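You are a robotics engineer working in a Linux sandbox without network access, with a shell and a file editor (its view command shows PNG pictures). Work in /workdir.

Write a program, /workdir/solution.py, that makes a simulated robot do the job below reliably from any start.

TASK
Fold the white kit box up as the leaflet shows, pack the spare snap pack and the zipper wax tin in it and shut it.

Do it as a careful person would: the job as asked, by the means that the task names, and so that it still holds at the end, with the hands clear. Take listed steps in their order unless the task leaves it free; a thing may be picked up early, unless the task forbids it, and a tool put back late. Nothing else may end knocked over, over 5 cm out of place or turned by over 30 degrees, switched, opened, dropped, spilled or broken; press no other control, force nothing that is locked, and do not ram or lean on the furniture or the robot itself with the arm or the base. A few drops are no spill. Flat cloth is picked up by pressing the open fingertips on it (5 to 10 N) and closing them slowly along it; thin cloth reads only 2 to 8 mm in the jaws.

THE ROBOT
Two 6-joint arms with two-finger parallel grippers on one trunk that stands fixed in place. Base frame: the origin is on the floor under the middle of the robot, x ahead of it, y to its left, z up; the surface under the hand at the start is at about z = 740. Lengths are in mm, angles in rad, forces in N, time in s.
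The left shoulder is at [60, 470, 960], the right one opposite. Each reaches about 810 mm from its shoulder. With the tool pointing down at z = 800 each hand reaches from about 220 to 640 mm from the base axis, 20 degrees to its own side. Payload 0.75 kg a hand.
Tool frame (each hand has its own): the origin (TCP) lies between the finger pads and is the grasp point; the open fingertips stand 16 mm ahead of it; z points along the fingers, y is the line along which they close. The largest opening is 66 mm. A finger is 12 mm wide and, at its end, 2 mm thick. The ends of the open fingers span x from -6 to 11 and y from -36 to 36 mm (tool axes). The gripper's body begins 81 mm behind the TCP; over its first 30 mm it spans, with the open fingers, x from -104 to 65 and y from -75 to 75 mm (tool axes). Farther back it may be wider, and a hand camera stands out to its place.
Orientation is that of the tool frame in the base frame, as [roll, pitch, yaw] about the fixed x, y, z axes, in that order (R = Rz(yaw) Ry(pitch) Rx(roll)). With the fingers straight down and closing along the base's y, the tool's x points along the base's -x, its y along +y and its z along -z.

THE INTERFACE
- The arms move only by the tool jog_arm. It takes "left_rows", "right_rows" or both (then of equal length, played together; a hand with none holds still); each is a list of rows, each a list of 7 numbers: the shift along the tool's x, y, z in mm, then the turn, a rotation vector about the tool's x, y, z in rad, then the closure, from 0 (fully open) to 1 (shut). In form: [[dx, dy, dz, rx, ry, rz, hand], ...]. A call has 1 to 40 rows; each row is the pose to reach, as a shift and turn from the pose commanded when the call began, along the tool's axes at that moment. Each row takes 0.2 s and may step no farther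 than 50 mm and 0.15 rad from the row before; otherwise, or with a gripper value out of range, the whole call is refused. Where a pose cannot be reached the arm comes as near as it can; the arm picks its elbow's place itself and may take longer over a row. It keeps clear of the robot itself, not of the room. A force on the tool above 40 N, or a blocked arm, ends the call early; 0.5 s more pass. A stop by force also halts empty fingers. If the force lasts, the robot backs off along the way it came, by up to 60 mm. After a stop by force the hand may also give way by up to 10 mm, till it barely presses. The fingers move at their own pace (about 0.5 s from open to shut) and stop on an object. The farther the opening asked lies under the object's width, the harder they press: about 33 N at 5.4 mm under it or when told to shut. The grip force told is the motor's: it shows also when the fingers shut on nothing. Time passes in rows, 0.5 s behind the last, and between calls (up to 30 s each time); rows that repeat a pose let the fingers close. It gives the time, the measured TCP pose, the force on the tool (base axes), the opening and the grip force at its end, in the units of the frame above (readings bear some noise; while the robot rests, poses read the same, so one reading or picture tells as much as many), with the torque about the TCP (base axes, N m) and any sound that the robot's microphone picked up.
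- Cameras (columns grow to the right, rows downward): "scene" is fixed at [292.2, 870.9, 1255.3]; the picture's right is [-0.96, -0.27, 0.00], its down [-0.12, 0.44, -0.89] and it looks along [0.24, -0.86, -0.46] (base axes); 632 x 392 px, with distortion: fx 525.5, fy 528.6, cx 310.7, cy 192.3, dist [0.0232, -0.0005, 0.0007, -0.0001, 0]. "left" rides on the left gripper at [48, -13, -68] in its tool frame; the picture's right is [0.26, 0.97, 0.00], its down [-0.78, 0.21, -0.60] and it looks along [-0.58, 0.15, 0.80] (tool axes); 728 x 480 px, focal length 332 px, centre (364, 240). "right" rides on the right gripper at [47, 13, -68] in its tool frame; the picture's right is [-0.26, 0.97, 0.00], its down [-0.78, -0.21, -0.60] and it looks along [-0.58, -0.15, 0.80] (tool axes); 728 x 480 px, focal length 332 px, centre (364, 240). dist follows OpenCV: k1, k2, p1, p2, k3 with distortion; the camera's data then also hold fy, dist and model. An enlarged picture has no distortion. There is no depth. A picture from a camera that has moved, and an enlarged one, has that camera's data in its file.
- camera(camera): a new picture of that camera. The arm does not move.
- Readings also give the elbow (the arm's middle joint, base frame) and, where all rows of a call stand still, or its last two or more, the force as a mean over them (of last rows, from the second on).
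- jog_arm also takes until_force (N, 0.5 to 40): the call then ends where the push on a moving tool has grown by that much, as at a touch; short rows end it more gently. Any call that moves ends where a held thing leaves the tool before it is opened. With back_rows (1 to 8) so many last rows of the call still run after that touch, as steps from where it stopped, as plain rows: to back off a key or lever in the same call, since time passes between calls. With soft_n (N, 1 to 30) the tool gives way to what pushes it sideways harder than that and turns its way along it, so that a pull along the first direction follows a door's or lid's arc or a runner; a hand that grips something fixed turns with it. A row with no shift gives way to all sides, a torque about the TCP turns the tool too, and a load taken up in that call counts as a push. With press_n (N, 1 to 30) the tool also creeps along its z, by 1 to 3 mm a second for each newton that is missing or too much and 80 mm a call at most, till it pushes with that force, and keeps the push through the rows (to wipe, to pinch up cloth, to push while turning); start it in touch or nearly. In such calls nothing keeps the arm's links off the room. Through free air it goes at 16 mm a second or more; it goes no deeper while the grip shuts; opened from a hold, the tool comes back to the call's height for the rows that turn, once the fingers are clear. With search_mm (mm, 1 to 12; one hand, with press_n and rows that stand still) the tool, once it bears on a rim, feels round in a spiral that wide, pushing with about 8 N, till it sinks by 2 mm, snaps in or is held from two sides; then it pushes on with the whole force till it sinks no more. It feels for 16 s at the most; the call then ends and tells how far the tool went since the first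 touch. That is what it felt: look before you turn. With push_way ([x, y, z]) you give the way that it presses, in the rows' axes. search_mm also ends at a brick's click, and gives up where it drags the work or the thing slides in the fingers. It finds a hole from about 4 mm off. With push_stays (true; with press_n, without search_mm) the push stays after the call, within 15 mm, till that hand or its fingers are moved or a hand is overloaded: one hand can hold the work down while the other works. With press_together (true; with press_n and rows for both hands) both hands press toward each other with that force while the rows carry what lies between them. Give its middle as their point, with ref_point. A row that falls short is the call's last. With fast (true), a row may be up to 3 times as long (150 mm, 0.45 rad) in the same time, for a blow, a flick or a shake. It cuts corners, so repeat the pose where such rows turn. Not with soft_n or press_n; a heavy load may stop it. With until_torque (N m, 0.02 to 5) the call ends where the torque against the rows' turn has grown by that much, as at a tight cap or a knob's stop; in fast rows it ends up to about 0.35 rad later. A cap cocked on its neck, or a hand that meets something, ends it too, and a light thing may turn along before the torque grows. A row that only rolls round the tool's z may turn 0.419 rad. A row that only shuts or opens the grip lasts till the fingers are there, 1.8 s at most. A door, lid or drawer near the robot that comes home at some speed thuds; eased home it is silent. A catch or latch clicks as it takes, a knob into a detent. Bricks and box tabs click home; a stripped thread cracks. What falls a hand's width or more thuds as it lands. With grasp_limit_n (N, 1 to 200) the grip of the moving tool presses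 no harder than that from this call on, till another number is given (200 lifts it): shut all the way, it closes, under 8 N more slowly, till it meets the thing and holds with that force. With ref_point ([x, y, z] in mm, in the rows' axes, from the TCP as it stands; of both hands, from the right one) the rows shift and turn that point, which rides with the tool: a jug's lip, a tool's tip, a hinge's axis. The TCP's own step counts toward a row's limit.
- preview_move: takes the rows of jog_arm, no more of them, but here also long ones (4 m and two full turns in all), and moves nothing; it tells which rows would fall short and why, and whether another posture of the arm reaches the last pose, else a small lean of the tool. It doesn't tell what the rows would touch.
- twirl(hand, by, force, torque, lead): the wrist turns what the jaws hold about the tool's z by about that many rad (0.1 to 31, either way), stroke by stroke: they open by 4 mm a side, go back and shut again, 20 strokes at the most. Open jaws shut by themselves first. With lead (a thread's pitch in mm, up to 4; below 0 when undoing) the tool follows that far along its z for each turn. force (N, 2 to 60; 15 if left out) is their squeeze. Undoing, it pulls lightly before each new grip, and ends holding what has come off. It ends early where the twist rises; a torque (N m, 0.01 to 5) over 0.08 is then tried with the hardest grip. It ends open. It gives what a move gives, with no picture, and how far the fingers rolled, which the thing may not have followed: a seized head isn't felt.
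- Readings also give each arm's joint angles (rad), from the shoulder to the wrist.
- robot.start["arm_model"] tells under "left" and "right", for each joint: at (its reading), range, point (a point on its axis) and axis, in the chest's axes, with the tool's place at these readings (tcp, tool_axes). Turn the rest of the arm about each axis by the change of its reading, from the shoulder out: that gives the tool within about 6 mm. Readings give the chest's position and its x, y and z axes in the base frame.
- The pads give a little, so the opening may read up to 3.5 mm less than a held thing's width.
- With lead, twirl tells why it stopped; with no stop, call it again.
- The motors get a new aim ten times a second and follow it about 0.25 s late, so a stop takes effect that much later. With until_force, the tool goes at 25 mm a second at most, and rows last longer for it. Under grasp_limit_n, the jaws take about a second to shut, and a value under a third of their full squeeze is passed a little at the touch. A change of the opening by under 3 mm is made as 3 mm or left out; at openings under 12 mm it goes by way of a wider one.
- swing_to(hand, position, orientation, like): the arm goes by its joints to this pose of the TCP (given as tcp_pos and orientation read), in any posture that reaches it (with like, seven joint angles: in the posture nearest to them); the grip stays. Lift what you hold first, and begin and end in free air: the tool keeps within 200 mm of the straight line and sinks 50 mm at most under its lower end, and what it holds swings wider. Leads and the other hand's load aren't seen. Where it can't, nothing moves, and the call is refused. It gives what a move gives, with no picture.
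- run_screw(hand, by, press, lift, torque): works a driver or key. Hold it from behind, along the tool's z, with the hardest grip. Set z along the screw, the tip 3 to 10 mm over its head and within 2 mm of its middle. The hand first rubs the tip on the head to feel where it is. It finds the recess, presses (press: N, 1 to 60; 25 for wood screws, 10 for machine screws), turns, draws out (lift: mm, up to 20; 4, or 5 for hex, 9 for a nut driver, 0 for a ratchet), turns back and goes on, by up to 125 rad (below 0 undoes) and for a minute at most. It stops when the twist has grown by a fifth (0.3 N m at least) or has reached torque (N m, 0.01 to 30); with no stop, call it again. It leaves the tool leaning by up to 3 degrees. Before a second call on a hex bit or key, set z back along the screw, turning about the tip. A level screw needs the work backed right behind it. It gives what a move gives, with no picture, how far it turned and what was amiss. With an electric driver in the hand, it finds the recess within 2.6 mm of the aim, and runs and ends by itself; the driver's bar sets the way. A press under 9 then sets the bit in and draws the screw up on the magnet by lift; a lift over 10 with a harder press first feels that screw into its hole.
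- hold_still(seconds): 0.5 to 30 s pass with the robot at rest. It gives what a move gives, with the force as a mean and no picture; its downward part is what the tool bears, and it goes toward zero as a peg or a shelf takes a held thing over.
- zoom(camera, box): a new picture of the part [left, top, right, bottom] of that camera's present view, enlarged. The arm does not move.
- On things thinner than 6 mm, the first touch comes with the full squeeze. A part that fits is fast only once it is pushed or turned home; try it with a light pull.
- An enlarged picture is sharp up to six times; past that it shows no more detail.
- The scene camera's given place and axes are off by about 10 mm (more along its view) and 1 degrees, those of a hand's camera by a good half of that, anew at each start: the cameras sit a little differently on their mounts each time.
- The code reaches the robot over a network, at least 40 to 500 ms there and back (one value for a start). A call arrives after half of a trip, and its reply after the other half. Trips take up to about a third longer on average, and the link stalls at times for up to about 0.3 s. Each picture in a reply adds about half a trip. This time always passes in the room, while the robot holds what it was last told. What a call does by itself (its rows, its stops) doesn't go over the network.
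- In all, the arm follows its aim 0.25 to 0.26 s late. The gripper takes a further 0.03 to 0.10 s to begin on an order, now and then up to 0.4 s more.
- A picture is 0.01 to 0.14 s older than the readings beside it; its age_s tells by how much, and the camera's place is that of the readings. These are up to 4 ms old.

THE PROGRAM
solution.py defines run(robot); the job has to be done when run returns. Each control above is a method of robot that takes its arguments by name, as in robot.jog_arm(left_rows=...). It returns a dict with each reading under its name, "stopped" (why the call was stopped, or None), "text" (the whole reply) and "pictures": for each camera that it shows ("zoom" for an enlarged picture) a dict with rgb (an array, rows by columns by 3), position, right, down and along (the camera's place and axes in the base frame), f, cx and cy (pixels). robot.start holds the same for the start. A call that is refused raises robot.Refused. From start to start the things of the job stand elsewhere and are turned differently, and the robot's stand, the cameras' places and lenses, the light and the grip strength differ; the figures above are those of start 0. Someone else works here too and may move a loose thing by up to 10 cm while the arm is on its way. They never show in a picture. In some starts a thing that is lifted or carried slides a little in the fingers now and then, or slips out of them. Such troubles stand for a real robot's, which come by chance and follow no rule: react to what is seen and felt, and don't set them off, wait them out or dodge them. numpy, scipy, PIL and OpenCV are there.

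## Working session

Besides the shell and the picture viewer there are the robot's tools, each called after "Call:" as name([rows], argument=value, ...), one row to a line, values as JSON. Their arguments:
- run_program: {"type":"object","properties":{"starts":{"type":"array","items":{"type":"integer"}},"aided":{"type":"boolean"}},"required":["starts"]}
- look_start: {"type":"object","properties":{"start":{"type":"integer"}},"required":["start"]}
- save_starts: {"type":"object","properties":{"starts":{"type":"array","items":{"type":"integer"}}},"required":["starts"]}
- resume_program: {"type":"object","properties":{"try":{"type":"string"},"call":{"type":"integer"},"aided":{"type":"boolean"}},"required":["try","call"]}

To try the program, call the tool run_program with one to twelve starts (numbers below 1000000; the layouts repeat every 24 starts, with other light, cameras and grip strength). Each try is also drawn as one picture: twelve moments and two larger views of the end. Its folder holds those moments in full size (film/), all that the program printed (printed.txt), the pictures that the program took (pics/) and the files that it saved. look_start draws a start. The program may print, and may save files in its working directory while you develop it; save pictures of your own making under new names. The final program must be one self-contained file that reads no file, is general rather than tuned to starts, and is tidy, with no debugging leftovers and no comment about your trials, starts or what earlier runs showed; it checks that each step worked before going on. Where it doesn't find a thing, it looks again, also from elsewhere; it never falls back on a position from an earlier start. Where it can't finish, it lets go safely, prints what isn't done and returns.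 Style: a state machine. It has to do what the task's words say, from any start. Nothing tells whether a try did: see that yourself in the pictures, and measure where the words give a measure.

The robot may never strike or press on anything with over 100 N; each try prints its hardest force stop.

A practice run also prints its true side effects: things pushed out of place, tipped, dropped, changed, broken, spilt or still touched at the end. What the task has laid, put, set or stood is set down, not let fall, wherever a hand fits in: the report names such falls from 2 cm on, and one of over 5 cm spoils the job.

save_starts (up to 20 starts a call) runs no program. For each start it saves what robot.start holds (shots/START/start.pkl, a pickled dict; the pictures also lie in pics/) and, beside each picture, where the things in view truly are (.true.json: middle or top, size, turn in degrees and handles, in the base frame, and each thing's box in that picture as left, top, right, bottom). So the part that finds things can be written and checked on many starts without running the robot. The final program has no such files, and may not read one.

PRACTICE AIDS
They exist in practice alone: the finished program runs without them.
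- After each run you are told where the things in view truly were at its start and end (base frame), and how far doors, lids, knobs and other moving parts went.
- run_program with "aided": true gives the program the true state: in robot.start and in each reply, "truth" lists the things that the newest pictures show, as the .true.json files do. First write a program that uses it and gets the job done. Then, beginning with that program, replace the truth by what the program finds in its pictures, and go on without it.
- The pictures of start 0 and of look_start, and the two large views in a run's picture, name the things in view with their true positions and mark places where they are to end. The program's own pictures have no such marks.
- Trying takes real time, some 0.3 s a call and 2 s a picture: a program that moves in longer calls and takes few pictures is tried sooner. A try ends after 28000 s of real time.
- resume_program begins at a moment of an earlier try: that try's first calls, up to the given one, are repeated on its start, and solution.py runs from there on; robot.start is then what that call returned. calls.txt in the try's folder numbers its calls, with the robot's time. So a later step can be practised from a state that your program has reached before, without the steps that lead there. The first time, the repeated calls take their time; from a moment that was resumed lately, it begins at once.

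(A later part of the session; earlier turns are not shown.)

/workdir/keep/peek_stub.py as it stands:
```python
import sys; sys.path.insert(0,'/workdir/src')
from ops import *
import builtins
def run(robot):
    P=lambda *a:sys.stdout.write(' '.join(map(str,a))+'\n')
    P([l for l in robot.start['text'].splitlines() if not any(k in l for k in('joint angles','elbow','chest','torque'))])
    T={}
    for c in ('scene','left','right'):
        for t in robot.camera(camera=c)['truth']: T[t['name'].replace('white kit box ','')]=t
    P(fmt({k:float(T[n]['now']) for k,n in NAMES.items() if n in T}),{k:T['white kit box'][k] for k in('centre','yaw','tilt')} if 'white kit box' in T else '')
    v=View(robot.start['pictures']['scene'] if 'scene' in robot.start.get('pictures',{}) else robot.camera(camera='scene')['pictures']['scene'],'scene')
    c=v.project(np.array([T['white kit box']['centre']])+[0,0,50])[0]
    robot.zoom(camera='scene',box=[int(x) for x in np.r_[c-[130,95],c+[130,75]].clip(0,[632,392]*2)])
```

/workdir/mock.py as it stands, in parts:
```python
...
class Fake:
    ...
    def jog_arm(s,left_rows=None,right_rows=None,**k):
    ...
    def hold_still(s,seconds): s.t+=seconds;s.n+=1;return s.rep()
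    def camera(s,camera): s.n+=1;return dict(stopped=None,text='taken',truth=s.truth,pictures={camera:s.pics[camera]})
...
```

```bash
cd /workdir && cp keep/peek_stub.py solution.py; tail -125 runs/099_start840021/calls.txt | awk '{printf "%s %s %s; ", $1,$2,$4}' | sed 's/jog_arm/j/g; s/camera/c/g; s/zoom/z/g'; echo; echo; tail -125 runs/098_start960018/calls.txt | awk '{printf "%s %s %s; ", $1,$2,$4}' | sed 's/jog_arm/j/g; s/camera/c/g; s/zoom/z/g'; echo; for r in runs/092_*; do grep -n "click" $r/log.txt | cut -c1-60 | cut -d: -f2- | tr '\n' ' '; grep "state lock\|state wings" $r/log.txt | head -2 | tr '\n' ' '; echo; done
```

```text
449 1126.9 j; 450 1127.4 z; 451 1130.0 j; 452 1131.1 j; 453 1132.3 j; 454 1132.8 c; 455 1134.9 j; 456 1135.4 c; 457 1137.3 j; 458 1138.5 j; 459 1139.7 j; 460 1140.9 j; 461 1142.9 j; 462 1144.9 j; 463 1147.5 j; 464 1147.9 z; 465 1150.5 j; 466 1151.8 j; 467 1153.1 j; 468 1154.5 j; 469 1157.1 j; 470 1159.3 j; 471 1161.5 j; 472 1167.2 j; 473 1167.6 c; 474 1168.4 z; 475 1169.1 c; 476 1169.9 c; 477 1180.8 j; 478 1186.4 j; 479 1186.9 z; 480 1189.5 j; 481 1190.7 j; 482 1191.8 j; 483 1192.3 c; 484 1194.6 j; 485 1196.5 j; 486 1199.1 j; 487 1200.9 j; 488 1203.3 j; 489 1208.9 j; 490 1209.4 c; 491 1210.2 z; 492 1210.9 c; 493 1211.6 c; 494 1214.4 j; 495 1219.8 j; 496 1220.3 z; 497 1223.0 j; 498 1223.5 c; 499 1225.8 j; 500 1226.3 c; 501 1228.2 j; 502 1229.4 j; 503 1231.4 j; 504 1233.4 j; 505 1235.6 j; 506 1236.1 z; 507 1238.5 j; 508 1240.0 j; 509 1242.3 j; 510 1244.5 j; 511 1246.5 j; 512 1251.9 j; 513 1252.3 c; 514 1253.1 z; 515 1253.8 c; 516 1254.6 c; 517 1256.9 j; 518 1263.0 j; 519 1263.5 z; 520 1266.5 j; 521 1267.7 j; 522 1268.9 j; 523 1270.5 j; 524 1279.2 j; 525 1280.4 j; 526 1281.6 j; 527 1283.8 j; 528 1289.5 j; 529 1289.9 c; 530 1290.7 z; 531 1291.4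 c; 532 1292.2 c; 533 1300.6 c; 534 1301.4 c; 535 1307.6 z; 536 1308.4 c; 537 1309.1 c; 538 1320.1 j; 539 1325.8 j; 540 1326.2 z; 541 1329.2 j; 542 1330.4 j; 543 1331.8 j; 544 1333.6 j; 545 1334.8 j; 546 1344.2 j; 547 1347.7 j; 548 1349.3 j; 549 1349.8 z; 550 1350.5 c; 551 1351.3 c; 552 1362.7 j; 553 1363.9 j; 554 1368.9 j; 555 1371.3 j; 556 1372.7 j; 557 1374.0 j; 558 1375.4 j; 559 1378.8 j; 560 1379.3 c; 561 1381.8 j; 562 1383.0 j; 563 1390.0 hold_still; 564 1391.5 j; 565 1393.1 j; 566 1397.7 j; 567 1398.9 j; 568 1402.9 j; 569 1406.9 hold_still; 570 1407.4 c; 571 1408.1 z; 572 1408.9 c; 573 1409.6 c; 

473 1073.6 c; 474 1075.6 j; 475 1075.9 c; 476 1077.6 j; 477 1078.6 j; 478 1079.6 j; 479 1080.6 j; 480 1082.6 j; 481 1084.5 j; 482 1085.5 j; 483 1088.3 j; 484 1089.3 j; 485 1089.6 z; 486 1091.8 j; 487 1093.2 j; 488 1094.5 j; 489 1096.6 j; 490 1098.4 j; 491 1101.7 j; 492 1102.0 c; 493 1102.5 z; 494 1102.9 c; 495 1103.4 c; 496 1105.3 j; 497 1110.2 j; 498 1110.5 z; 499 1112.9 j; 500 1113.9 j; 501 1115.0 j; 502 1115.3 c; 503 1117.3 j; 504 1118.3 j; 505 1119.4 j; 506 1121.0 j; 507 1125.0 j; 508 1126.7 j; 509 1128.7 j; 510 1133.0 j; 511 1133.3 c; 512 1133.8 z; 513 1134.3 c; 514 1134.8 c; 515 1137.8 j; 516 1140.7 j; 517 1141.0 z; 518 1143.1 j; 519 1143.4 c; 520 1145.5 j; 521 1145.8 c; 522 1147.4 j; 523 1148.4 j; 524 1150.5 j; 525 1152.3 j; 526 1156.3 j; 527 1156.8 z; 528 1158.9 j; 529 1159.9 j; 530 1161.0 j; 531 1162.5 j; 532 1163.7 j; 533 1165.7 j; 534 1167.5 j; 535 1173.0 j; 536 1173.3 c; 537 1173.8 z; 538 1174.4 c; 539 1174.9 c; 540 1177.0 j; 541 1181.3 j; 542 1181.7 z; 543 1184.2 j; 544 1185.2 j; 545 1186.3 j; 546 1187.7 j; 547 1188.8 j; 548 1197.5 j; 549 1198.5 j; 550 1199.5 j; 551 1201.7 j; 552 1207.2 j; 553 1207.5 c; 554 1208.0 z; 555 1208.5 c; 556 1209.0 c; 557 1217.3 c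; 558 1217.8 c; 559 1223.2 z; 560 1223.7 c; 561 1224.2 c; 562 1234.0 j; 563 1240.1 j; 564 1240.4 z; 565 1243.1 j; 566 1244.1 j; 567 1245.1 j; 568 1246.7 j; 569 1247.9 j; 570 1249.1 j; 571 1258.1 j; 572 1261.1 j; 573 1262.5 j; 574 1262.9 z; 575 1263.3 c; 576 1263.8 c; 577 1275.0 j; 578 1276.0 j; 579 1280.6 j; 580 1281.9 j; 581 1283.9 j; 582 1285.5 j; 583 1288.9 j; 584 1289.2 c; 585 1291.0 j; 586 1292.1 j; 587 1298.9 hold_still; 588 1300.5 j; 589 1302.0 j; 590 1304.8 j; 591 1305.8 j; 592 1309.7 j; 593 1313.5 hold_still; 594 1313.9 c; 595 1314.3 z; 596 1314.8 c; 597 1315.3 c; 
  ! 440 ['heard: click, click'] #== state lock call 451 #== state wings call 466 
  ! 315 ['heard: click, click'] #== state lock call 326 #== state wings call 341 
  ! 308 ['heard: click, click'] #== state lock call 319 #== state wings call 334 
  ! 310 ['heard: click, click'] #== state lock call 321 #== state wings call 335 
  ! 288 ['heard: click, click'] #== state lock call 299 #== state wings call 314 
  ! 326 ['heard: click, click'] #== state lock call 337 #== state wings call 350 
  ! 304 ['heard: click, click'] #== state lock call 315 #== state wings call 330 
  ! 432 ['heard: click, click'] #== state lock call 443 #== state wings call 457 
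  ! 310 ['heard: click, click'] #== state lock call 321 #== state wings call 336 
  ! 299 ['heard: click, click'] #== state lock call 310 #== state wings call 325 
  ! 294 ['heard: click, click'] #== state lock call 305 #== state wings call 319 
  ! 289 ['heard: click, click'] #== state lock call 300 #== state wings call 313 
```

Call:
resume_program(try="099_start840003", call=316, aided=true)

```text
start 840003: the program ran to its end; ended at 658 s after 5 calls; force stops 0; side effects: wj kit box roll is still touched; picture: runs/101_start840003/film.png
truly, at the start (base frame, mm): white kit box middle [427.0, 3.0, 741.0], turned -2.0 degrees; spare snap pack middle [462.0, -292.0, 749.0], turned 83.0 degrees; white kit box inside top [427.0, 5.0, 743.0], turned -2.0 degrees; zipper wax tin middle [380.0, -239.0, 749.0], turned -59.0 degrees; white kit box left back ear middle [316.0, 99.0, 741.0], turned to 0.0 degrees (shut 90.0, open 0.0); white kit box left side middle [313.0, 7.0, 741.0], turned to 0.0 degrees (shut 90.0, open 0.0); white kit box back wall middle [430.0, 97.0, 741.0], turned to -0.0 degrees (shut 90.0, open 0.0); white kit box inner wall middle [422.0, -153.0, 741.0], turned to -0.0 degrees (shut 90.0, open 0.0); white kit box left lid wing middle [331.0, 192.0, 741.0], turned to 0.0 degrees (shut 90.0, open 0.0); white kit box lid middle [433.0, 186.0, 741.0], turned to 0.0 degrees (shut 90.0, open 0.0); white kit box left front ear middle [310.0, -86.0, 741.0], turned to -0.0 degrees (shut 90.0, open 0.0); white kit box wall top middle [423.0, -122.0, 741.0], turned to -0.0 degrees (shut 90.0, open 0.0); white kit box front wall middle [424.0, -91.0, 741.0], turned to -0.0 degrees (shut 90.0, open 0.0); white kit box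 right back ear middle [544.0, 92.0, 741.0], turned to 0.0 degrees (shut 90.0, open 0.0); white kit box right side middle [541.0, -1.0, 741.0], turned to 0.0 degrees (shut 90.0, open 0.0); white kit box lid flap middle [436.0, 270.0, 741.0], turned to 0.0 degrees (shut 90.0, open 0.0)
truly, at the end (base frame, mm): white kit box middle [317.0, 24.0, 741.0], turned -9.0 degrees; spare snap pack middle [462.0, -292.0, 749.0], turned 83.0 degrees; zipper wax tin middle [376.0, -245.0, 749.0], turned -51.0 degrees; white kit box wall top middle [307.0, -38.0, 797.0], turned to 80.8 degrees (shut 90.0, open 0.0); white kit box inner wall middle [308.0, -35.0, 770.0], turned to 98.3 degrees (shut 90.0, open 0.0); white kit box front wall middle [307.0, -42.0, 769.0], turned to 89.7 degrees (shut 90.0, open 0.0); white kit box left side middle [231.0, 38.0, 769.0], turned to 88.8 degrees (shut 90.0, open 0.0); white kit box right side middle [402.0, 11.0, 769.0], turned to 90.4 degrees (shut 90.0, open 0.0); white kit box left back ear middle [269.0, 93.0, 770.0], turned to 94.4 degrees (shut 90.0, open 0.0); white kit box right back ear middle [383.0, 77.0, 769.0], turned to 92.2 degrees (shut 90.0, open 0.0); white kit box back wall middle [331.0, 118.0, 742.0], turned to 0.0 degrees (shut 90.0, open 0.0); white kit box lid middle [345.0, 206.0, 742.0], turned to -0.0 degrees (shut 90.0, open 0.0); white kit box left lid wing middle [244.0, 224.0, 742.0], turned to 0.4 degrees (shut 90.0, open 0.0); white kit box right lid wing middle [447.0, 193.0, 742.0], turned to 0.6 degrees (shut 90.0, open 0.0); white kit box lid flap middle [358.0, 289.0, 742.0], turned to 0.0 degrees (shut 90.0, open 0.0)
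truly, parts that move: white kit box left back ear turns from 90 (shut) to 0 (open) degrees: 0 at the start, -27.9 to 165.6 on the way, 94.4 at the end; white kit box left side turns from 90 (shut) to 0 (open) degrees: 0 at the start, 0 to 146.9 on the way, 88.8 at the end; white kit box back wall turns from 90 (shut) to 0 (open) degrees: -0 at the start, -3.4 to 1.1 on the way, 0 at the end; white kit box inner wall turns from 90 (shut) to 0 (open) degrees: -0 at the start, -0 to 100.7 on the way, 98.3 at the end; white kit box left lid wing turns from 90 (shut) to 0 (open) degrees: 0 at the start, 0 to 1.3 on the way, 0.4 at the end; white kit box lid turns from 90 (shut) to 0 (open) degrees: 0 at the start, 0 to 2.2 on the way, -0 at the end; white kit box left front ear turns from 90 (shut) to 0 (open) degrees: -0 at the start, -27.9 to 162 on the way, 89.6 at the end; white kit box wall top turns from 90 (shut) to 0 (open) degrees: -0 at the start, -0 to 97.4 on the way, 80.8 at the end
['time_s: 657.7', 'left_tcp_pos: [304.5, -33.1, 816.5]', 'left_orientation: [-3.117, 0.028, -1.798]', 'left_ft_force: [-0.2, 0.4, 12.8]', 'left_mean force: [-0.21, 1.13, 12.57]', 'left_finger_gap: 0.0', 'left_finger_force: 25.9', 'right_tcp_pos: [320.3, -230.6, 996.8]', 'right_orientation: [3.094, 0.269, -2.049]', 'right_ft_force: [1.6, 1.7, -1.9]', 'right_mean force: [2.55, 1.81, -0.5]', 'right_finger_gap: 65.5', 'right_finger_force: 0.1']
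front=90 top=81 inner=98 {'centre': [317.0, 24.0, 741.0], 'yaw': -9.0, 'tilt': 0}
```

```bash
cd /workdir && cp keep/solution_098.py solution.py; ls runs/101_start840003/pics; python - <<'E'
import cv2,glob,numpy as np
fs=sorted(glob.glob('runs/101_start840003/pics/*.png'))
z=[f for f in fs if 'zoom' in f][-1]; l=[f for f in fs if 'left' in f][-1]
a=cv2.imread(z);b=cv2.imread(l);print(a.shape,b.shape)
h=460
cv2.imwrite('pics/m.png',np.hstack([cv2.resize(x,(int(x.shape[1]*h/x.shape[0]),h)) for x in (a,b)]))
E
```

```text
361_scene.json
361_scene.png
362_left.json
362_left.png
363_right.json
363_right.png
364_scene.json
364_scene.png
365_zoom.json
365_zoom.png
(389, 632, 3) (480, 728, 3)
```

View /workdir/pics/m.png

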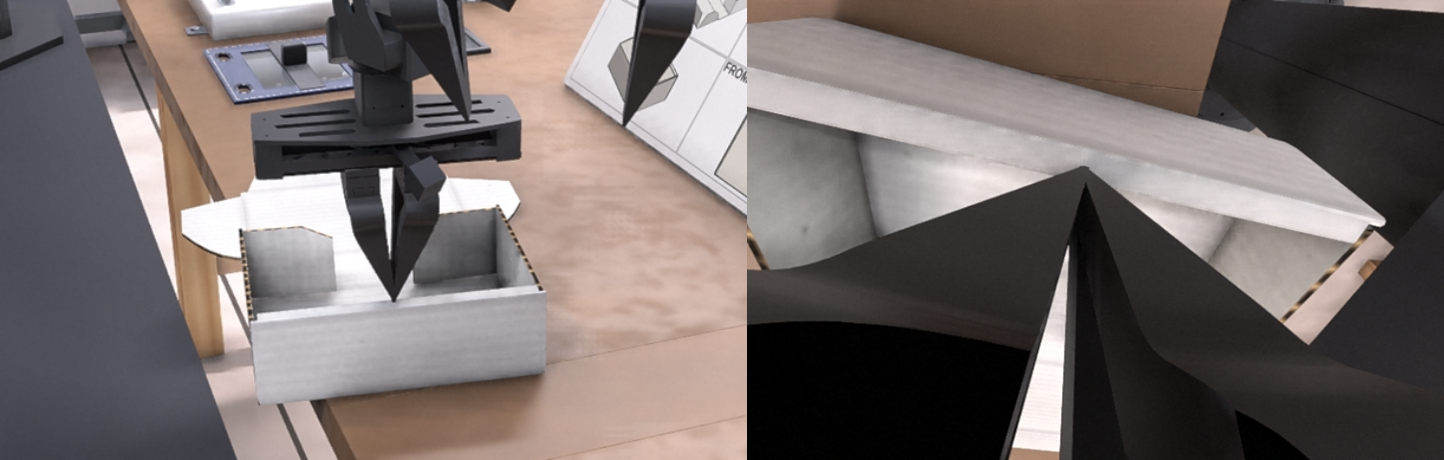

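```bash
cd /workdir && cat > solution.py <<'E'
import numpy as np
def run(robot):
    def show(r):
        T={t['name'].replace('white kit box ',''):t for t in robot.camera(camera='scene')['truth']}
        T.update({t['name'].replace('white kit box ',''):t for t in robot.camera(camera='left')['truth']})
        print(r['left_tcp_pos'],r['left_ft_force'],[T[k]['now'] for k in ('front wall','wall top','inner wall') if k in T],[l for l in r['text'].splitlines() if l.startswith('heard')])
    for k in range(6):
        show(robot.jog_arm(left_rows=[[0,0,3,0,0,0,1]]*3))
    show(robot.jog_arm(left_rows=[[0,0,-20,0,0,0,1],[0,0,-40,0,0,0,1],[0,0,-70,0,0,0,1]]))
    show(robot.hold_still(seconds=10))
E
```

```text
(no output)
```

Call:
resume_program(try="099_start840003", call=316, aided=true)

```text
start 840003: the program ran to its end; ended at 678 s after 24 calls; force stops 0; side effects: none; picture: runs/102_start840003/film.png
truly, at the start (base frame, mm): white kit box middle [427.0, 3.0, 741.0], turned -2.0 degrees; spare snap pack middle [462.0, -292.0, 749.0], turned 83.0 degrees; white kit box inside top [427.0, 5.0, 743.0], turned -2.0 degrees; zipper wax tin middle [380.0, -239.0, 749.0], turned -59.0 degrees; white kit box left back ear middle [316.0, 99.0, 741.0], turned to 0.0 degrees (shut 90.0, open 0.0); white kit box left side middle [313.0, 7.0, 741.0], turned to 0.0 degrees (shut 90.0, open 0.0); white kit box back wall middle [430.0, 97.0, 741.0], turned to -0.0 degrees (shut 90.0, open 0.0); white kit box inner wall middle [422.0, -153.0, 741.0], turned to -0.0 degrees (shut 90.0, open 0.0); white kit box left lid wing middle [331.0, 192.0, 741.0], turned to 0.0 degrees (shut 90.0, open 0.0); white kit box lid middle [433.0, 186.0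, 741.0], turned to 0.0 degrees (shut 90.0, open 0.0); white kit box left front ear middle [310.0, -86.0, 741.0], turned to -0.0 degrees (shut 90.0, open 0.0); white kit box wall top middle [423.0, -122.0, 741.0], turned to -0.0 degrees (shut 90.0, open 0.0); white kit box front wall middle [424.0, -91.0, 741.0], turned to -0.0 degrees (shut 90.0, open 0.0); white kit box right back ear middle [544.0, 92.0, 741.0], turned to 0.0 degrees (shut 90.0, open 0.0); white kit box right side middle [541.0, -1.0, 741.0], turned to 0.0 degrees (shut 90.0, open 0.0); white kit box lid flap middle [436.0, 270.0, 741.0], turned to 0.0 degrees (shut 90.0, open 0.0)
truly, at the end (base frame, mm): white kit box middle [315.0, 29.0, 742.0], turned -9.0 degrees; spare snap pack middle [462.0, -292.0, 749.0], turned 83.0 degrees; zipper wax tin middle [376.0, -245.0, 749.0], turned -51.0 degrees; white kit box wall top middle [305.0, -33.0, 796.0], turned to 94.0 degrees (shut 90.0, open 0.0); white kit box inner wall middle [306.0, -30.0, 769.0], turned to 85.3 degrees (shut 90.0, open 0.0); white kit box front wall middle [305.0, -37.0, 769.0], turned to 89.5 degrees (shut 90.0, open 0.0); white kit box left side middle [229.0, 43.0, 769.0], turned to 89.8 degrees (shut 90.0, open 0.0); white kit box right side middle [400.0, 16.0, 769.0], turned to 90.4 degrees (shut 90.0, open 0.0); white kit box left back ear middle [267.0, 98.0, 769.0], turned to 94.4 degrees (shut 90.0, open 0.0); white kit box right back ear middle [381.0, 82.0, 769.0], turned to 92.1 degrees (shut 90.0, open 0.0); white kit box back wall middle [329.0, 123.0, 742.0], turned to -0.0 degrees (shut 90.0, open 0.0); white kit box lid middle [343.0, 211.0, 742.0], turned to 0.1 degrees (shut 90.0, open 0.0); white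 kit box left lid wing middle [242.0, 229.0, 742.0], turned to 0.4 degrees (shut 90.0, open 0.0); white kit box right lid wing middle [444.0, 198.0, 742.0], turned to 0.6 degrees (shut 90.0, open 0.0); white kit box lid flap middle [355.0, 294.0, 742.0], turned to 0.1 degrees (shut 90.0, open 0.0)
truly, parts that move: white kit box left back ear turns from 90 (shut) to 0 (open) degrees: 0 at the start, 0 to 94.4 on the way, 94.4 at the end; white kit box left side turns from 90 (shut) to 0 (open) degrees: 0 at the start, 0 to 89.8 on the way, 89.8 at the end; white kit box back wall turns from 90 (shut) to 0 (open) degrees: -0 at the start, -0.8 to -0 on the way, -0 at the end; white kit box inner wall turns from 90 (shut) to 0 (open) degrees: -0 at the start, -0 to 98.5 on the way, 85.3 at the end; white kit box left lid wing turns from 90 (shut) to 0 (open) degrees: 0 at the start, 0 to 0.4 on the way, 0.4 at the end; white kit box lid turns from 90 (shut) to 0 (open) degrees: 0 at the start, 0 to 0.1 on the way, 0.1 at the end; white kit box left front ear turns from 90 (shut) to 0 (open) degrees: -0 at the start, -0 to -0 on the way, -0 at the end; white kit box wall top turns from 90 (shut) to 0 (open) degrees: -0 at the start, -0 to 94.3 on the way, 94 at the end
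[304.5, -33.0, 816.1] [3.5, -5.8, 16.9] [89.6, 84.4, 94.8] []
[304.5, -33.1, 815.8] [2.9, -4.0, 18.6] [89.5, 88.4, 90.9] []
[304.4, -34.2, 815.8] [1.7, -3.4, 22.6] [89.5, 90.5, 88.8] []
[304.0, -35.8, 815.6] [2.7, -6.6, 23.5] [89.5, 92.0, 87.3] []
[303.9, -36.5, 815.3] [-0.8, -1.5, 25.2] [89.5, 93.1, 86.2] []
[303.7, -37.5, 815.2] [-0.8, -1.1, 24.8] [89.5, 94.3, 85.0] []
[299.5, -24.5, 834.0] [-0.4, 4.9, -2.8] [89.5, 94.0, 85.3] []
[299.7, -26.2, 838.0] [3.4, -6.0, -0.8] [89.5, 94.0, 85.3] []
```

```bash
cd /workdir; cp keep/peek_stub.py solution.py
```

```text
(no output)
```

Call:
resume_program(try="099_start840021", call=524, aided=true)

```text
start 840021: the program ran to its end; ended at 1283 s after 5 calls; force stops 1, the hardest at 40 N; side effects: wj kit box front is still touched; wj kit box lid is still touched; picture: runs/103_start840021/film.png
truly, at the start (base frame, mm): white kit box middle [441.0, 42.0, 741.0], turned -13.0 degrees; spare snap pack middle [396.0, -218.0, 749.0], turned -30.0 degrees; white kit box inside top [441.0, 43.0, 743.0], turned -13.0 degrees; zipper wax tin middle [664.0, -131.0, 749.0], turned -124.0 degrees; white kit box left side middle [330.0, 67.0, 741.0], turned to 0.0 degrees (shut 90.0, open 0.0); white kit box left back ear middle [351.0, 158.0, 741.0], turned to 0.0 degrees (shut 90.0, open 0.0); white kit box back wall middle [462.0, 133.0, 741.0], turned to 0.0 degrees (shut 90.0, open 0.0); white kit box left front ear middle [309.0, -23.0, 741.0], turned to -0.0 degrees (shut 90.0, open 0.0); white kit box left lid wing middle [383.0, 246.0, 741.0], turned to 0.0 degrees (shut 90.0, open 0.0); white kit box front wall middle [420.0, -50.0, 741.0], turned to -0.0 degrees (shut 90.0, open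 0.0); white kit box lid middle [483.0, 220.0, 741.0], turned to 0.0 degrees (shut 90.0, open 0.0); white kit box inner wall middle [406.0, -110.0, 741.0], turned to -0.0 degrees (shut 90.0, open 0.0); white kit box wall top middle [413.0, -80.0, 741.0], turned to -0.0 degrees (shut 90.0, open 0.0); white kit box right side middle [552.0, 16.0, 741.0], turned to 0.0 degrees (shut 90.0, open 0.0); white kit box right back ear middle [573.0, 106.0, 741.0], turned to 0.0 degrees (shut 90.0, open 0.0); white kit box lid flap middle [502.0, 302.0, 741.0], turned to 0.0 degrees (shut 90.0, open 0.0)
truly, at the end (base frame, mm): white kit box middle [458.0, -87.0, 741.0], turned 16.0 degrees; spare snap pack middle [426.0, -91.0, 752.0], turned 16.0 degrees; white kit box inside top [458.0, -85.0, 743.0], turned 16.0 degrees; zipper wax tin middle [496.0, -76.0, 752.0], turned -109.0 degrees; white kit box wall top middle [475.0, -147.0, 797.0], turned to 89.0 degrees (shut 90.0, open 0.0); white kit box front wall middle [476.0, -151.0, 769.0], turned to 90.3 degrees (shut 90.0, open 0.0); white kit box inner wall middle [474.0, -144.0, 769.0], turned to 90.2 degrees (shut 90.0, open 0.0); white kit box lid middle [442.0, -30.0, 843.0], turned to 58.8 degrees (shut 90.0, open 0.0); white kit box lid flap middle [457.0, -83.0, 898.0], turned to 49.6 degrees (shut 90.0, open 0.0); white kit box right lid wing middle [524.0, -27.0, 835.0], turned to 96.9 degrees (shut 90.0, open 0.0); white kit box left lid wing middle [367.0, -71.0, 835.0], turned to 87.9 degrees (shut 90.0, open 0.0); white kit box back wall middle [437.0, -11.0, 766.0], turned to 63.0 degrees (shut 90.0, open 0.0); white kit box right side middle [542.0, -64.0, 769.0], turned to 89.2 degrees (shut 90.0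, open 0.0); white kit box right back ear middle [499.0, -17.0, 769.0], turned to 102.7 degrees (shut 90.0, open 0.0); kit box leaflet middle [781.0, 233.0, 873.0], turned -88.0 degrees
truly, parts that move: white kit box left side turns from 90 (shut) to 0 (open) degrees: 0 at the start, 0 to 148.1 on the way, 89.6 at the end; white kit box left back ear turns from 90 (shut) to 0 (open) degrees: 0 at the start, -32.7 to 158.5 on the way, 92.9 at the end; white kit box back wall turns from 90 (shut) to 0 (open) degrees: 0 at the start, -2.2 to 63 on the way, 63 at the end; white kit box left front ear turns from 90 (shut) to 0 (open) degrees: -0 at the start, -32.8 to 158.7 on the way, 90.7 at the end; white kit box left lid wing turns from 90 (shut) to 0 (open) degrees: 0 at the start, 0 to 163.5 on the way, 87.9 at the end; white kit box front wall turns from 90 (shut) to 0 (open) degrees: -0 at the start, -0.1 to 90.5 on the way, 90.3 at the end; white kit box lid turns from 90 (shut) to 0 (open) degrees: 0 at the start, -0.1 to 59.3 on the way, 58.8 at the end; white kit box inner wall turns from 90 (shut) to 0 (open) degrees: -0 at the start, -0 to 100.6 on the way, 90.2 at the end
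['time_s: 1279.2', 'left_tcp_pos: [445.0, -30.5, 881.9]', 'left_orientation: [-2.332, 0.005, -2.765]', 'left_ft_force: [4.4, -1.7, 3.6]', 'left_finger_gap: 0.0', 'left_finger_force: 0.0', 'right_tcp_pos: [486.0, -162.4, 796.0]', 'right_orientation: [2.368, 0.033, -2.836]', 'right_ft_force: [1.4, -1.6, 0.5]', 'right_finger_gap: 0.0', 'right_finger_force: 20.4', "left joints allow a turn about the tool's z of: [3.665, -2.443]", 'stops so far: 1, the hardest at 40 N', 'stopped in row 39 (left hand): the force on the tool passed its limit at 40 N (the readings are from after the stop); the commanded pose is now the measured one']
front=90 top=89 inner=90 back=63 lid=59 flap=50 w-=88 w+=97 e++=104 {'centre': [458.0, -87.0, 741.0], 'yaw': 16.0, 'tilt': 0}
```

```bash
cd /workdir; cp keep/solution_098.py solution.py; python - <<'E'
import cv2,glob,numpy as np
fs=sorted(glob.glob('runs/103_start840021/pics/*.png'))
print(fs)
z=[f for f in fs if 'zoom' in f][-1]; l=[f for f in fs if 'right' in f][-1]
a=cv2.imread(z);b=cv2.imread(l);print(a.shape,b.shape)
h=460
cv2.imwrite('pics/m.png',np.hstack([cv2.resize(x,(int(x.shape[1]*h/x.shape[0]),h)) for x in (a,b)]))
E
ls runs/099_start840021/pics | grep png | tail -32 | tr '\n' ' '
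```

```text
['runs/103_start840021/pics/583_scene.png', 'runs/103_start840021/pics/584_left.png', 'runs/103_start840021/pics/585_right.png', 'runs/103_start840021/pics/586_scene.png', 'runs/103_start840021/pics/587_zoom.png']
(389, 632, 3) (480, 728, 3)
529_right.png 536_scene.png 537_zoom.png 538_left.png 539_right.png 542_zoom.png 544_right.png 546_right.png 552_zoom.png 559_scene.png 560_zoom.png 561_left.png 562_right.png 565_zoom.png 575_scene.png 576_zoom.png 577_left.png 578_right.png 579_left.png 580_right.png 581_zoom.png 582_left.png 583_right.png 586_zoom.png 595_zoom.png 596_left.png 597_right.png 607_right.png 617_scene.png 618_zoom.png 619_left.png 620_right.png 
```

View /workdir/pics/m.png

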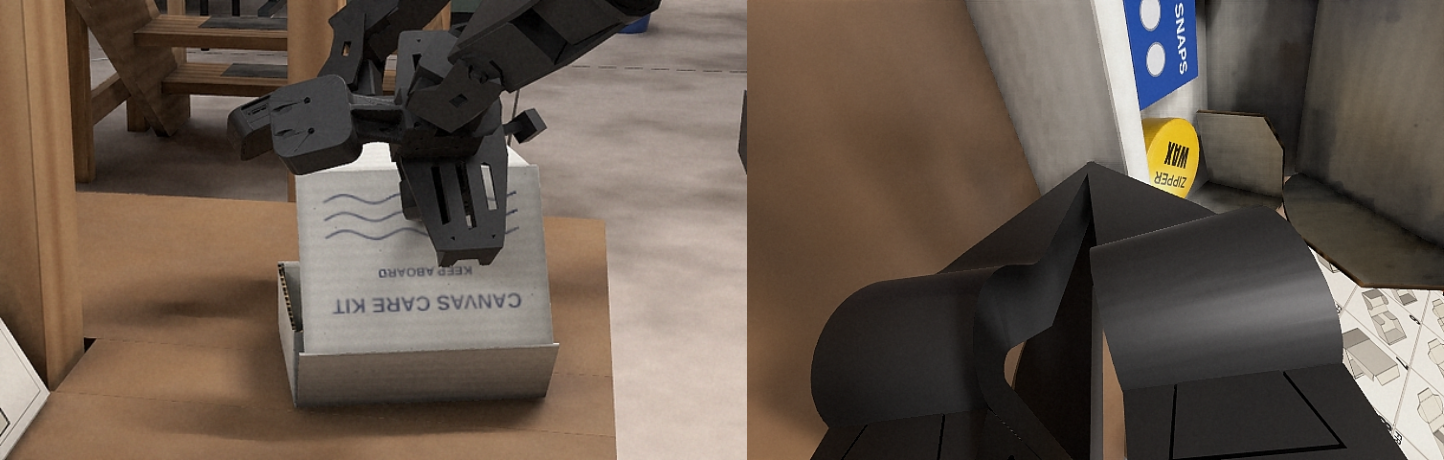

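```bash
cd /workdir && cp keep/peek_stub.py solution.py; for r in runs/079_* runs/092_*; do echo -n "$(basename $r | cut -c10-): "; grep "^look" $r/log.txt | grep "w+=\|w-=" | head -3 | grep -o "w[-+]=[0-9]*\|est:" | tr '\n' ' '; echo; done; sed -n 1686,1744p keep/solution_098.py
```

```text
240000: w-=97 est: w-=96 w-=96 w+=98 est: w+=98 w-=96 w+=98 est: 
240002: w-=99 est: w-=99 w-=99 w+=94 est: w+=94 w-=99 w+=94 est: 
240003: w-=98 est: w-=98 w-=98 w+=96 est: w+=97 w-=98 w+=96 est: 
240005: w-=98 est: w-=98 w-=98 w+=96 est: w+=96 w-=98 w+=96 est: 
240007: w-=100 est: w-=101 w-=100 w+=93 est: w+=92 w-=100 w+=93 est: 
240008: w-=98 est: w-=99 w-=98 w+=95 est: w+=95 w-=98 w+=95 est: 
240009: w-=99 est: w-=98 w-=99 w+=97 est: w+=98 w-=99 w+=97 est: 
240011: w-=94 est: w-=97 w-=94 w+=99 est: w+=99 w-=94 w+=99 est: 
240013: w-=99 est: w-=99 w-=99 w+=95 est: w+=95 w-=99 w+=95 est: 
240015: w-=98 est: w-=98 w-=98 w+=96 est: w+=96 w-=98 w+=96 est: 
240017: w-=93 est: w-=92 w-=93 w+=102 est: w+=102 w-=93 w+=101 est: 
240023: w-=99 est: w-=99 w-=99 w+=95 est: w+=94 w-=99 w+=95 est: 
720002: w-=99 est: w-=98 w-=99 est: w-=99 w+=96 est: w+=95 
720003: w-=97 est: w-=97 w-=97 w+=98 est: w+=97 w-=97 w+=98 est: 
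720005: w-=99 est: w-=99 w-=99 w+=93 est: w+=92 w-=99 w+=93 est: 
720008: w-=98 est: w-=97 w-=98 w+=98 est: w+=99 w-=98 w+=98 est: 
720010: w-=95 est: w-=95 w-=95 w+=97 est: w+=98 w-=95 w+=97 est: 
720011: w-=97 est: w-=97 w-=97 w+=98 est: w+=98 w-=97 w+=98 est: 
720013: w-=98 est: w-=98 w-=98 w+=96 est: w+=95 w-=98 w+=96 est: 
720014: w-=94 est: w-=94 w-=94 est: w-=94 w+=99 est: w+=99 
720015: w-=99 est: w-=100 w-=99 w+=96 est: w+=95 w-=99 w+=96 est: 
720017: w-=91 est: w-=92 w-=91 w+=102 est: w+=101 w-=96 w+=102 est: w-=96 
720019: w-=98 est: w-=98 w-=98 w+=96 est: w+=96 w-=98 w+=96 est: 
720020: w-=96 est: w-=97 w-=95 w+=95 est: w+=94 w-=95 w+=95 est: 
        self.park(hand)
        self.park(OTHER[hand])

    def scoops(self, crease, length, span, dip):
        """Places along a panel's edge where it overhangs the table, with points that lead a finger under it there."""
        entry = [(38, 16), (15 - dip / 2, -dip), (4 - dip / 2, -dip), (-4 - dip / 2, 3 - dip)]
        slope = self.room.inward @ crease.along[:2]
        for overhang in (22, 18, 15, 30):
            along = -(self.room.depth(crease.at(length - 6, 0)) + overhang) / math.copysign(max(abs(slope), 0.1), slope)
            if span[0] < along < span[1] and abs(slope) > 0.5:
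                yield along, [crease.at(length + out, height, along) for out, height in entry]

    # -- turning a panel up with one finger

    def shovels(self, name, top, dip):
        """Ways for a finger to get behind a panel, to turn it up to an angle, and to let it spring back."""
        crease, now = Crease(self.box, name), self.box.angles[name]
        length, span, (radius, middle) = REACH[kind(name)]
        starts = list(self.scoops(crease, length, span, dip)) if now < 25 else [(middle, [])]
        angles = np.linspace(8 if now < 25 else now - 20, top, round(top / 7))
        # The lid's edge sticks to the finger while they meet steeply, and a push along the lid would buckle its crease.
        radii = [(20, length - 4 - dip / 2), (45, length - 12)] if name == "back" else [(30, length - 12)]
        paths = []
        for along, entry in starts:
            arc = [crease.around(ramp(angle, *radii, (60, radius)), angle,
                                 ramp(angle, (10, 4), (40, 2.5)), ramp(angle, (25, along), (70, middle))) for angle in angles]
            back = [point for point, angle in zip(arc, angles) if angle > min(SET * (top - 10) - 18, 70)][::-1]
            paths.append((entry or [arc[0] + 25 * crease.out], arc, back + [back[-1] + 25 * crease.out + 10 * Z]))
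        for swing, pitch, parts, flip in itertools.product(SWINGS, (46, 54), paths, (90, -90)):
            finger = blade(crease.facing(pitch, swing, flip), np.zeros(3), crease.out)
            yield [[finger.shifted(point) for point in part] for part in parts]

    def plan_lift(self, name, top):
        hand, ways = Crease(self.box, name).hand(), (way for dip in DIPS for way in self.shovels(name, top, dip))
        parts = self.choose(hand, ways, standing(self.box, carried_by(name) + FRONT_EARS * (name == "front")))
        bends = [{name: angle} for angle in np.linspace(0, top, 8)]
        swept = np.vstack([standing(self.box.bent(angles)) for angles in bends])
        if ((swept[:, 0] < STAND[0] - 12) & (swept[:, 2] > TABLE + 30) & (swept[:, 2] < STAND[1])).any():
            raise Stuck("the card would meet the robot's stand")
        return hand, parts, self.helper(hand, holding_spots(name), sum(parts, []), bends)

    def turn_up(self, name, top, seconds, rest):
        """Bends a panel to an angle and keeps it there for a while, so that the crease sets at about rest."""
        hand, (entry, arc, back), holder = self.arrange(lambda rig: rig.plan_lift(name, top), *STATIONS[kind(name)])
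        self.press(**holder)
        self.unsure = carried_by(name) if kind(name) == "side" else [name] + ["lid"] * (name == "back")
        self.approach(**{hand: entry[0]})
        entry = [step.shifted(-min(4, 2 * self.misses[name]) * Z) for step in entry[1:]]
        if entry and not self.place(40, 1, **{hand: entry[:-1]}):
            raise Blocked("a finger did not get under the card")
        self.work(30, hand, entry[-1:] + arc[:1])
        self.work(60, hand, arc[1:])
        self.wait(seconds)
        self.move(80, True, **{hand: back})
        # A side that is bent so far forces its ears back against the front and the back wall.
        self.box = self.box.bent({ear: -18 for ear in self.unsure if kind(ear) == "ear"} | {name: rest})
        self.let_go(hand)

    # -- the ears
```

Call:
resume_program(try="099_start840021", call=523, aided=true)

```text
start 840021: the program ran to its end; ended at 1274 s after 5 calls; force stops 0; side effects: wj kit box front is still touched; picture: runs/104_start840021/film.png
truly, at the start (base frame, mm): white kit box middle [441.0, 42.0, 741.0], turned -13.0 degrees; spare snap pack middle [396.0, -218.0, 749.0], turned -30.0 degrees; white kit box inside top [441.0, 43.0, 743.0], turned -13.0 degrees; zipper wax tin middle [664.0, -131.0, 749.0], turned -124.0 degrees; white kit box left side middle [330.0, 67.0, 741.0], turned to 0.0 degrees (shut 90.0, open 0.0); white kit box left back ear middle [351.0, 158.0, 741.0], turned to 0.0 degrees (shut 90.0, open 0.0); white kit box back wall middle [462.0, 133.0, 741.0], turned to 0.0 degrees (shut 90.0, open 0.0); white kit box left front ear middle [309.0, -23.0, 741.0], turned to -0.0 degrees (shut 90.0, open 0.0); white kit box left lid wing middle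 [383.0, 246.0, 741.0], turned to 0.0 degrees (shut 90.0, open 0.0); white kit box front wall middle [420.0, -50.0, 741.0], turned to -0.0 degrees (shut 90.0, open 0.0); white kit box lid middle [483.0, 220.0, 741.0], turned to 0.0 degrees (shut 90.0, open 0.0); white kit box inner wall middle [406.0, -110.0, 741.0], turned to -0.0 degrees (shut 90.0, open 0.0); white kit box wall top middle [413.0, -80.0, 741.0], turned to -0.0 degrees (shut 90.0, open 0.0); white kit box right side middle [552.0, 16.0, 741.0], turned to 0.0 degrees (shut 90.0, open 0.0); white kit box right back ear middle [573.0, 106.0, 741.0], turned to 0.0 degrees (shut 90.0, open 0.0); white kit box lid flap middle [502.0, 302.0, 741.0], turned to 0.0 degrees (shut 90.0, open 0.0)
truly, at the end (base frame, mm): white kit box middle [440.0, -68.0, 742.0], turned 19.0 degrees; spare snap pack middle [409.0, -72.0, 752.0], turned 19.0 degrees; white kit box inside top [439.0, -66.0, 743.0], turned 19.0 degrees; zipper wax tin middle [476.0, -53.0, 752.0], turned -105.0 degrees; white kit box wall top middle [460.0, -128.0, 797.0], turned to 89.1 degrees (shut 90.0, open 0.0); white kit box front wall middle [462.0, -131.0, 769.0], turned to 89.5 degrees (shut 90.0, open 0.0); white kit box inner wall middle [459.0, -124.0, 769.0], turned to 90.2 degrees (shut 90.0, open 0.0); white kit box lid flap middle [374.0, 122.0, 874.0], turned to 49.6 degrees (shut 90.0, open 0.0); white kit box lid middle [387.0, 84.0, 806.0], turned to 24.2 degrees (shut 90.0, open 0.0); white kit box right lid wing middle [466.0, 98.0, 823.0], turned to 96.9 degrees (shut 90.0, open 0.0); white kit box right side middle [522.0, -39.0, 769.0], turned to 89.2 degrees (shut 90.0, open 0.0); white kit box right back ear middle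 [474.0, 9.0, 769.0], turned to 93.3 degrees (shut 90.0, open 0.0); white kit box back wall middle [409.0, 19.0, 752.0], turned to 21.9 degrees (shut 90.0, open 0.0); kit box leaflet middle [781.0, 233.0, 873.0], turned -88.0 degrees
truly, parts that move: white kit box left side turns from 90 (shut) to 0 (open) degrees: 0 at the start, 0 to 148.1 on the way, 89.6 at the end; white kit box left back ear turns from 90 (shut) to 0 (open) degrees: 0 at the start, -32.7 to 158.5 on the way, 92.9 at the end; white kit box back wall turns from 90 (shut) to 0 (open) degrees: 0 at the start, -2.2 to 54.5 on the way, 21.9 at the end; white kit box left front ear turns from 90 (shut) to 0 (open) degrees: -0 at the start, -32.8 to 158.7 on the way, 89.6 at the end; white kit box left lid wing turns from 90 (shut) to 0 (open) degrees: 0 at the start, 0 to 163.5 on the way, 89.9 at the end; white kit box front wall turns from 90 (shut) to 0 (open) degrees: -0 at the start, -0.1 to 90.5 on the way, 89.5 at the end; white kit box lid turns from 90 (shut) to 0 (open) degrees: 0 at the start, -0.1 to 54.6 on the way, 24.2 at the end; white kit box inner wall turns from 90 (shut) to 0 (open) degrees: -0 at the start, -0 to 100.6 on the way, 90.2 at the end
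['time_s: 1270.5', 'left_tcp_pos: [365.7, 157.5, 820.0]', 'left_orientation: [-2.142, -0.009, -2.772]', 'left_ft_force: [-3.8, 4.0, 4.6]', 'left_finger_gap: 0.0', 'left_finger_force: 20.2', 'right_tcp_pos: [471.8, -142.6, 798.6]', 'right_orientation: [2.351, 0.031, -2.801]', 'right_ft_force: [-4.7, -2.6, 2.8]', 'right_finger_gap: 0.0', 'right_finger_force: 20.4', "left joints allow a turn about the tool's z of: [1.745, -4.189]", "right joints allow a turn about the tool's z of: [3.491, -2.443]"]
front=90 top=89 inner=90 back=22 lid=24 flap=50 w-=90 w+=97 {'centre': [440.0, -68.0, 742.0], 'yaw': 19.0, 'tilt': 0}
```

Call:
resume_program(try="098_start960018", call=548, aided=true)

```text
start 960018: the program ran to its end; ended at 1200 s after 5 calls; force stops 1, the hardest at 40 N; side effects: wj kit box front is still touched; wj kit box lid is still touched; picture: runs/105_start960018/film.png
truly, at the start (base frame, mm): white kit box middle [465.0, 27.0, 741.0], turned 9.0 degrees; spare snap pack middle [661.0, -192.0, 749.0], turned 100.0 degrees; white kit box inside top [464.0, 29.0, 743.0], turned 9.0 degrees; zipper wax tin middle [526.0, -216.0, 749.0], turned 169.0 degrees; white kit box left back ear middle [338.0, 101.0, 741.0], turned to 0.0 degrees (shut 90.0, open 0.0); white kit box left lid wing middle [335.0, 195.0, 741.0], turned to 0.0 degrees (shut 90.0, open 0.0); white kit box left side middle [352.0, 9.0, 741.0], turned to 0.0 degrees (shut 90.0, open 0.0); white kit box back wall middle [450.0, 120.0, 741.0], turned to -0.0 degrees (shut 90.0, open 0.0); white kit box lid middle [437.0, 208.0, 741.0], turned to 0.0 degrees (shut 90.0, open 0.0); white kit box left front ear middle [366.0, -82.0, 741.0], turned to -0.0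 degrees (shut 90.0, open 0.0); white kit box lid flap middle [424.0, 291.0, 741.0], turned to 0.0 degrees (shut 90.0, open 0.0); white kit box front wall middle [479.0, -66.0, 741.0], turned to -0.0 degrees (shut 90.0, open 0.0); white kit box right back ear middle [563.0, 136.0, 741.0], turned to 0.0 degrees (shut 90.0, open 0.0); white kit box right lid wing middle [537.0, 227.0, 741.0], turned to 0.0 degrees (shut 90.0, open 0.0); white kit box right side middle [577.0, 44.0, 741.0], turned to 0.0 degrees (shut 90.0, open 0.0); white kit box wall top middle [484.0, -97.0, 741.0], turned to -0.0 degrees (shut 90.0, open 0.0)
truly, at the end (base frame, mm): white kit box middle [456.0, -89.0, 742.0], turned 16.0 degrees; spare snap pack middle [486.0, -79.0, 752.0], turned -166.0 degrees; zipper wax tin middle [416.0, -98.0, 752.0], turned -175.0 degrees; white kit box wall top middle [473.0, -151.0, 797.0], turned to 89.6 degrees (shut 90.0, open 0.0); white kit box front wall middle [474.0, -154.0, 769.0], turned to 89.5 degrees (shut 90.0, open 0.0); white kit box lid middle [439.0, -32.0, 843.0], turned to 59.8 degrees (shut 90.0, open 0.0); white kit box lid flap middle [454.0, -85.0, 898.0], turned to 52.6 degrees (shut 90.0, open 0.0); white kit box right lid wing middle [521.0, -28.0, 835.0], turned to 97.2 degrees (shut 90.0, open 0.0); white kit box left lid wing middle [366.0, -72.0, 835.0], turned to 92.6 degrees (shut 90.0, open 0.0); white kit box back wall middle [434.0, -13.0, 767.0], turned to 61.7 degrees (shut 90.0, open 0.0); white kit box right side middle [539.0, -66.0, 770.0], turned to 89.2 degrees (shut 90.0, open 0.0); white kit box left side middle [373.0, -113.0, 770.0], turned to 90.1 degrees (shut 90.0, open 0.0); white kit box right back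 ear middle [496.0, -19.0, 770.0], turned to 103.5 degrees (shut 90.0, open 0.0); white kit box left back ear middle [384.0, -54.0, 770.0], turned to 107.5 degrees (shut 90.0, open 0.0); kit box leaflet middle [757.0, 224.0, 873.0], turned -84.0 degrees
truly, parts that move: white kit box left back ear turns from 90 (shut) to 0 (open) degrees: 0 at the start, -44.4 to 156.6 on the way, 107.5 at the end; white kit box left lid wing turns from 90 (shut) to 0 (open) degrees: 0 at the start, 0 to 166.4 on the way, 92.6 at the end; white kit box left side turns from 90 (shut) to 0 (open) degrees: 0 at the start, 0 to 150.9 on the way, 90.1 at the end; white kit box back wall turns from 90 (shut) to 0 (open) degrees: -0 at the start, -3.8 to 61.7 on the way, 61.7 at the end; white kit box lid turns from 90 (shut) to 0 (open) degrees: 0 at the start, -0.1 to 60.6 on the way, 59.8 at the end; white kit box left front ear turns from 90 (shut) to 0 (open) degrees: -0 at the start, -44.4 to 158.9 on the way, 90.4 at the end; white kit box lid flap turns from 90 (shut) to 0 (open) degrees: 0 at the start, 0 to 100.6 on the way, 52.6 at the end; white kit box front wall turns from 90 (shut) to 0 (open) degrees: -0 at the start, -0.2 to 90.5 on the way, 89.5 at the end
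['time_s: 1197.5', 'left_tcp_pos: [444.2, -32.5, 880.8]', 'left_orientation: [-2.337, 0.012, -2.796]', 'left_ft_force: [4.2, -1.1, 3.5]', 'left_finger_gap: 0.0', 'left_finger_force: 0.3', 'right_tcp_pos: [476.8, -164.3, 788.1]', 'right_orientation: [2.4, 0.04, -2.739]', 'right_ft_force: [-2.0, -3.9, 2.6]', 'right_finger_gap: 0.0', 'right_finger_force: 25.8', "left joints allow a turn about the tool's z of: [3.665, -2.443]", 'stops so far: 1, the hardest at 40 N', 'stopped in row 39 (left hand): the force on the tool passed its limit at 40 N (the readings are from after the stop); the commanded pose is now the measured one']
front=90 top=90 inner=90 back=61 lid=60 flap=53 w-=93 e-+=108 w+=97 e++=105 {'centre': [456.0, -89.0, 742.0], 'yaw': 16.0, 'tilt': 1}
```

```bash
cd /workdir && cp keep/solution_098.py solution.py
```

```text
(no output)
```

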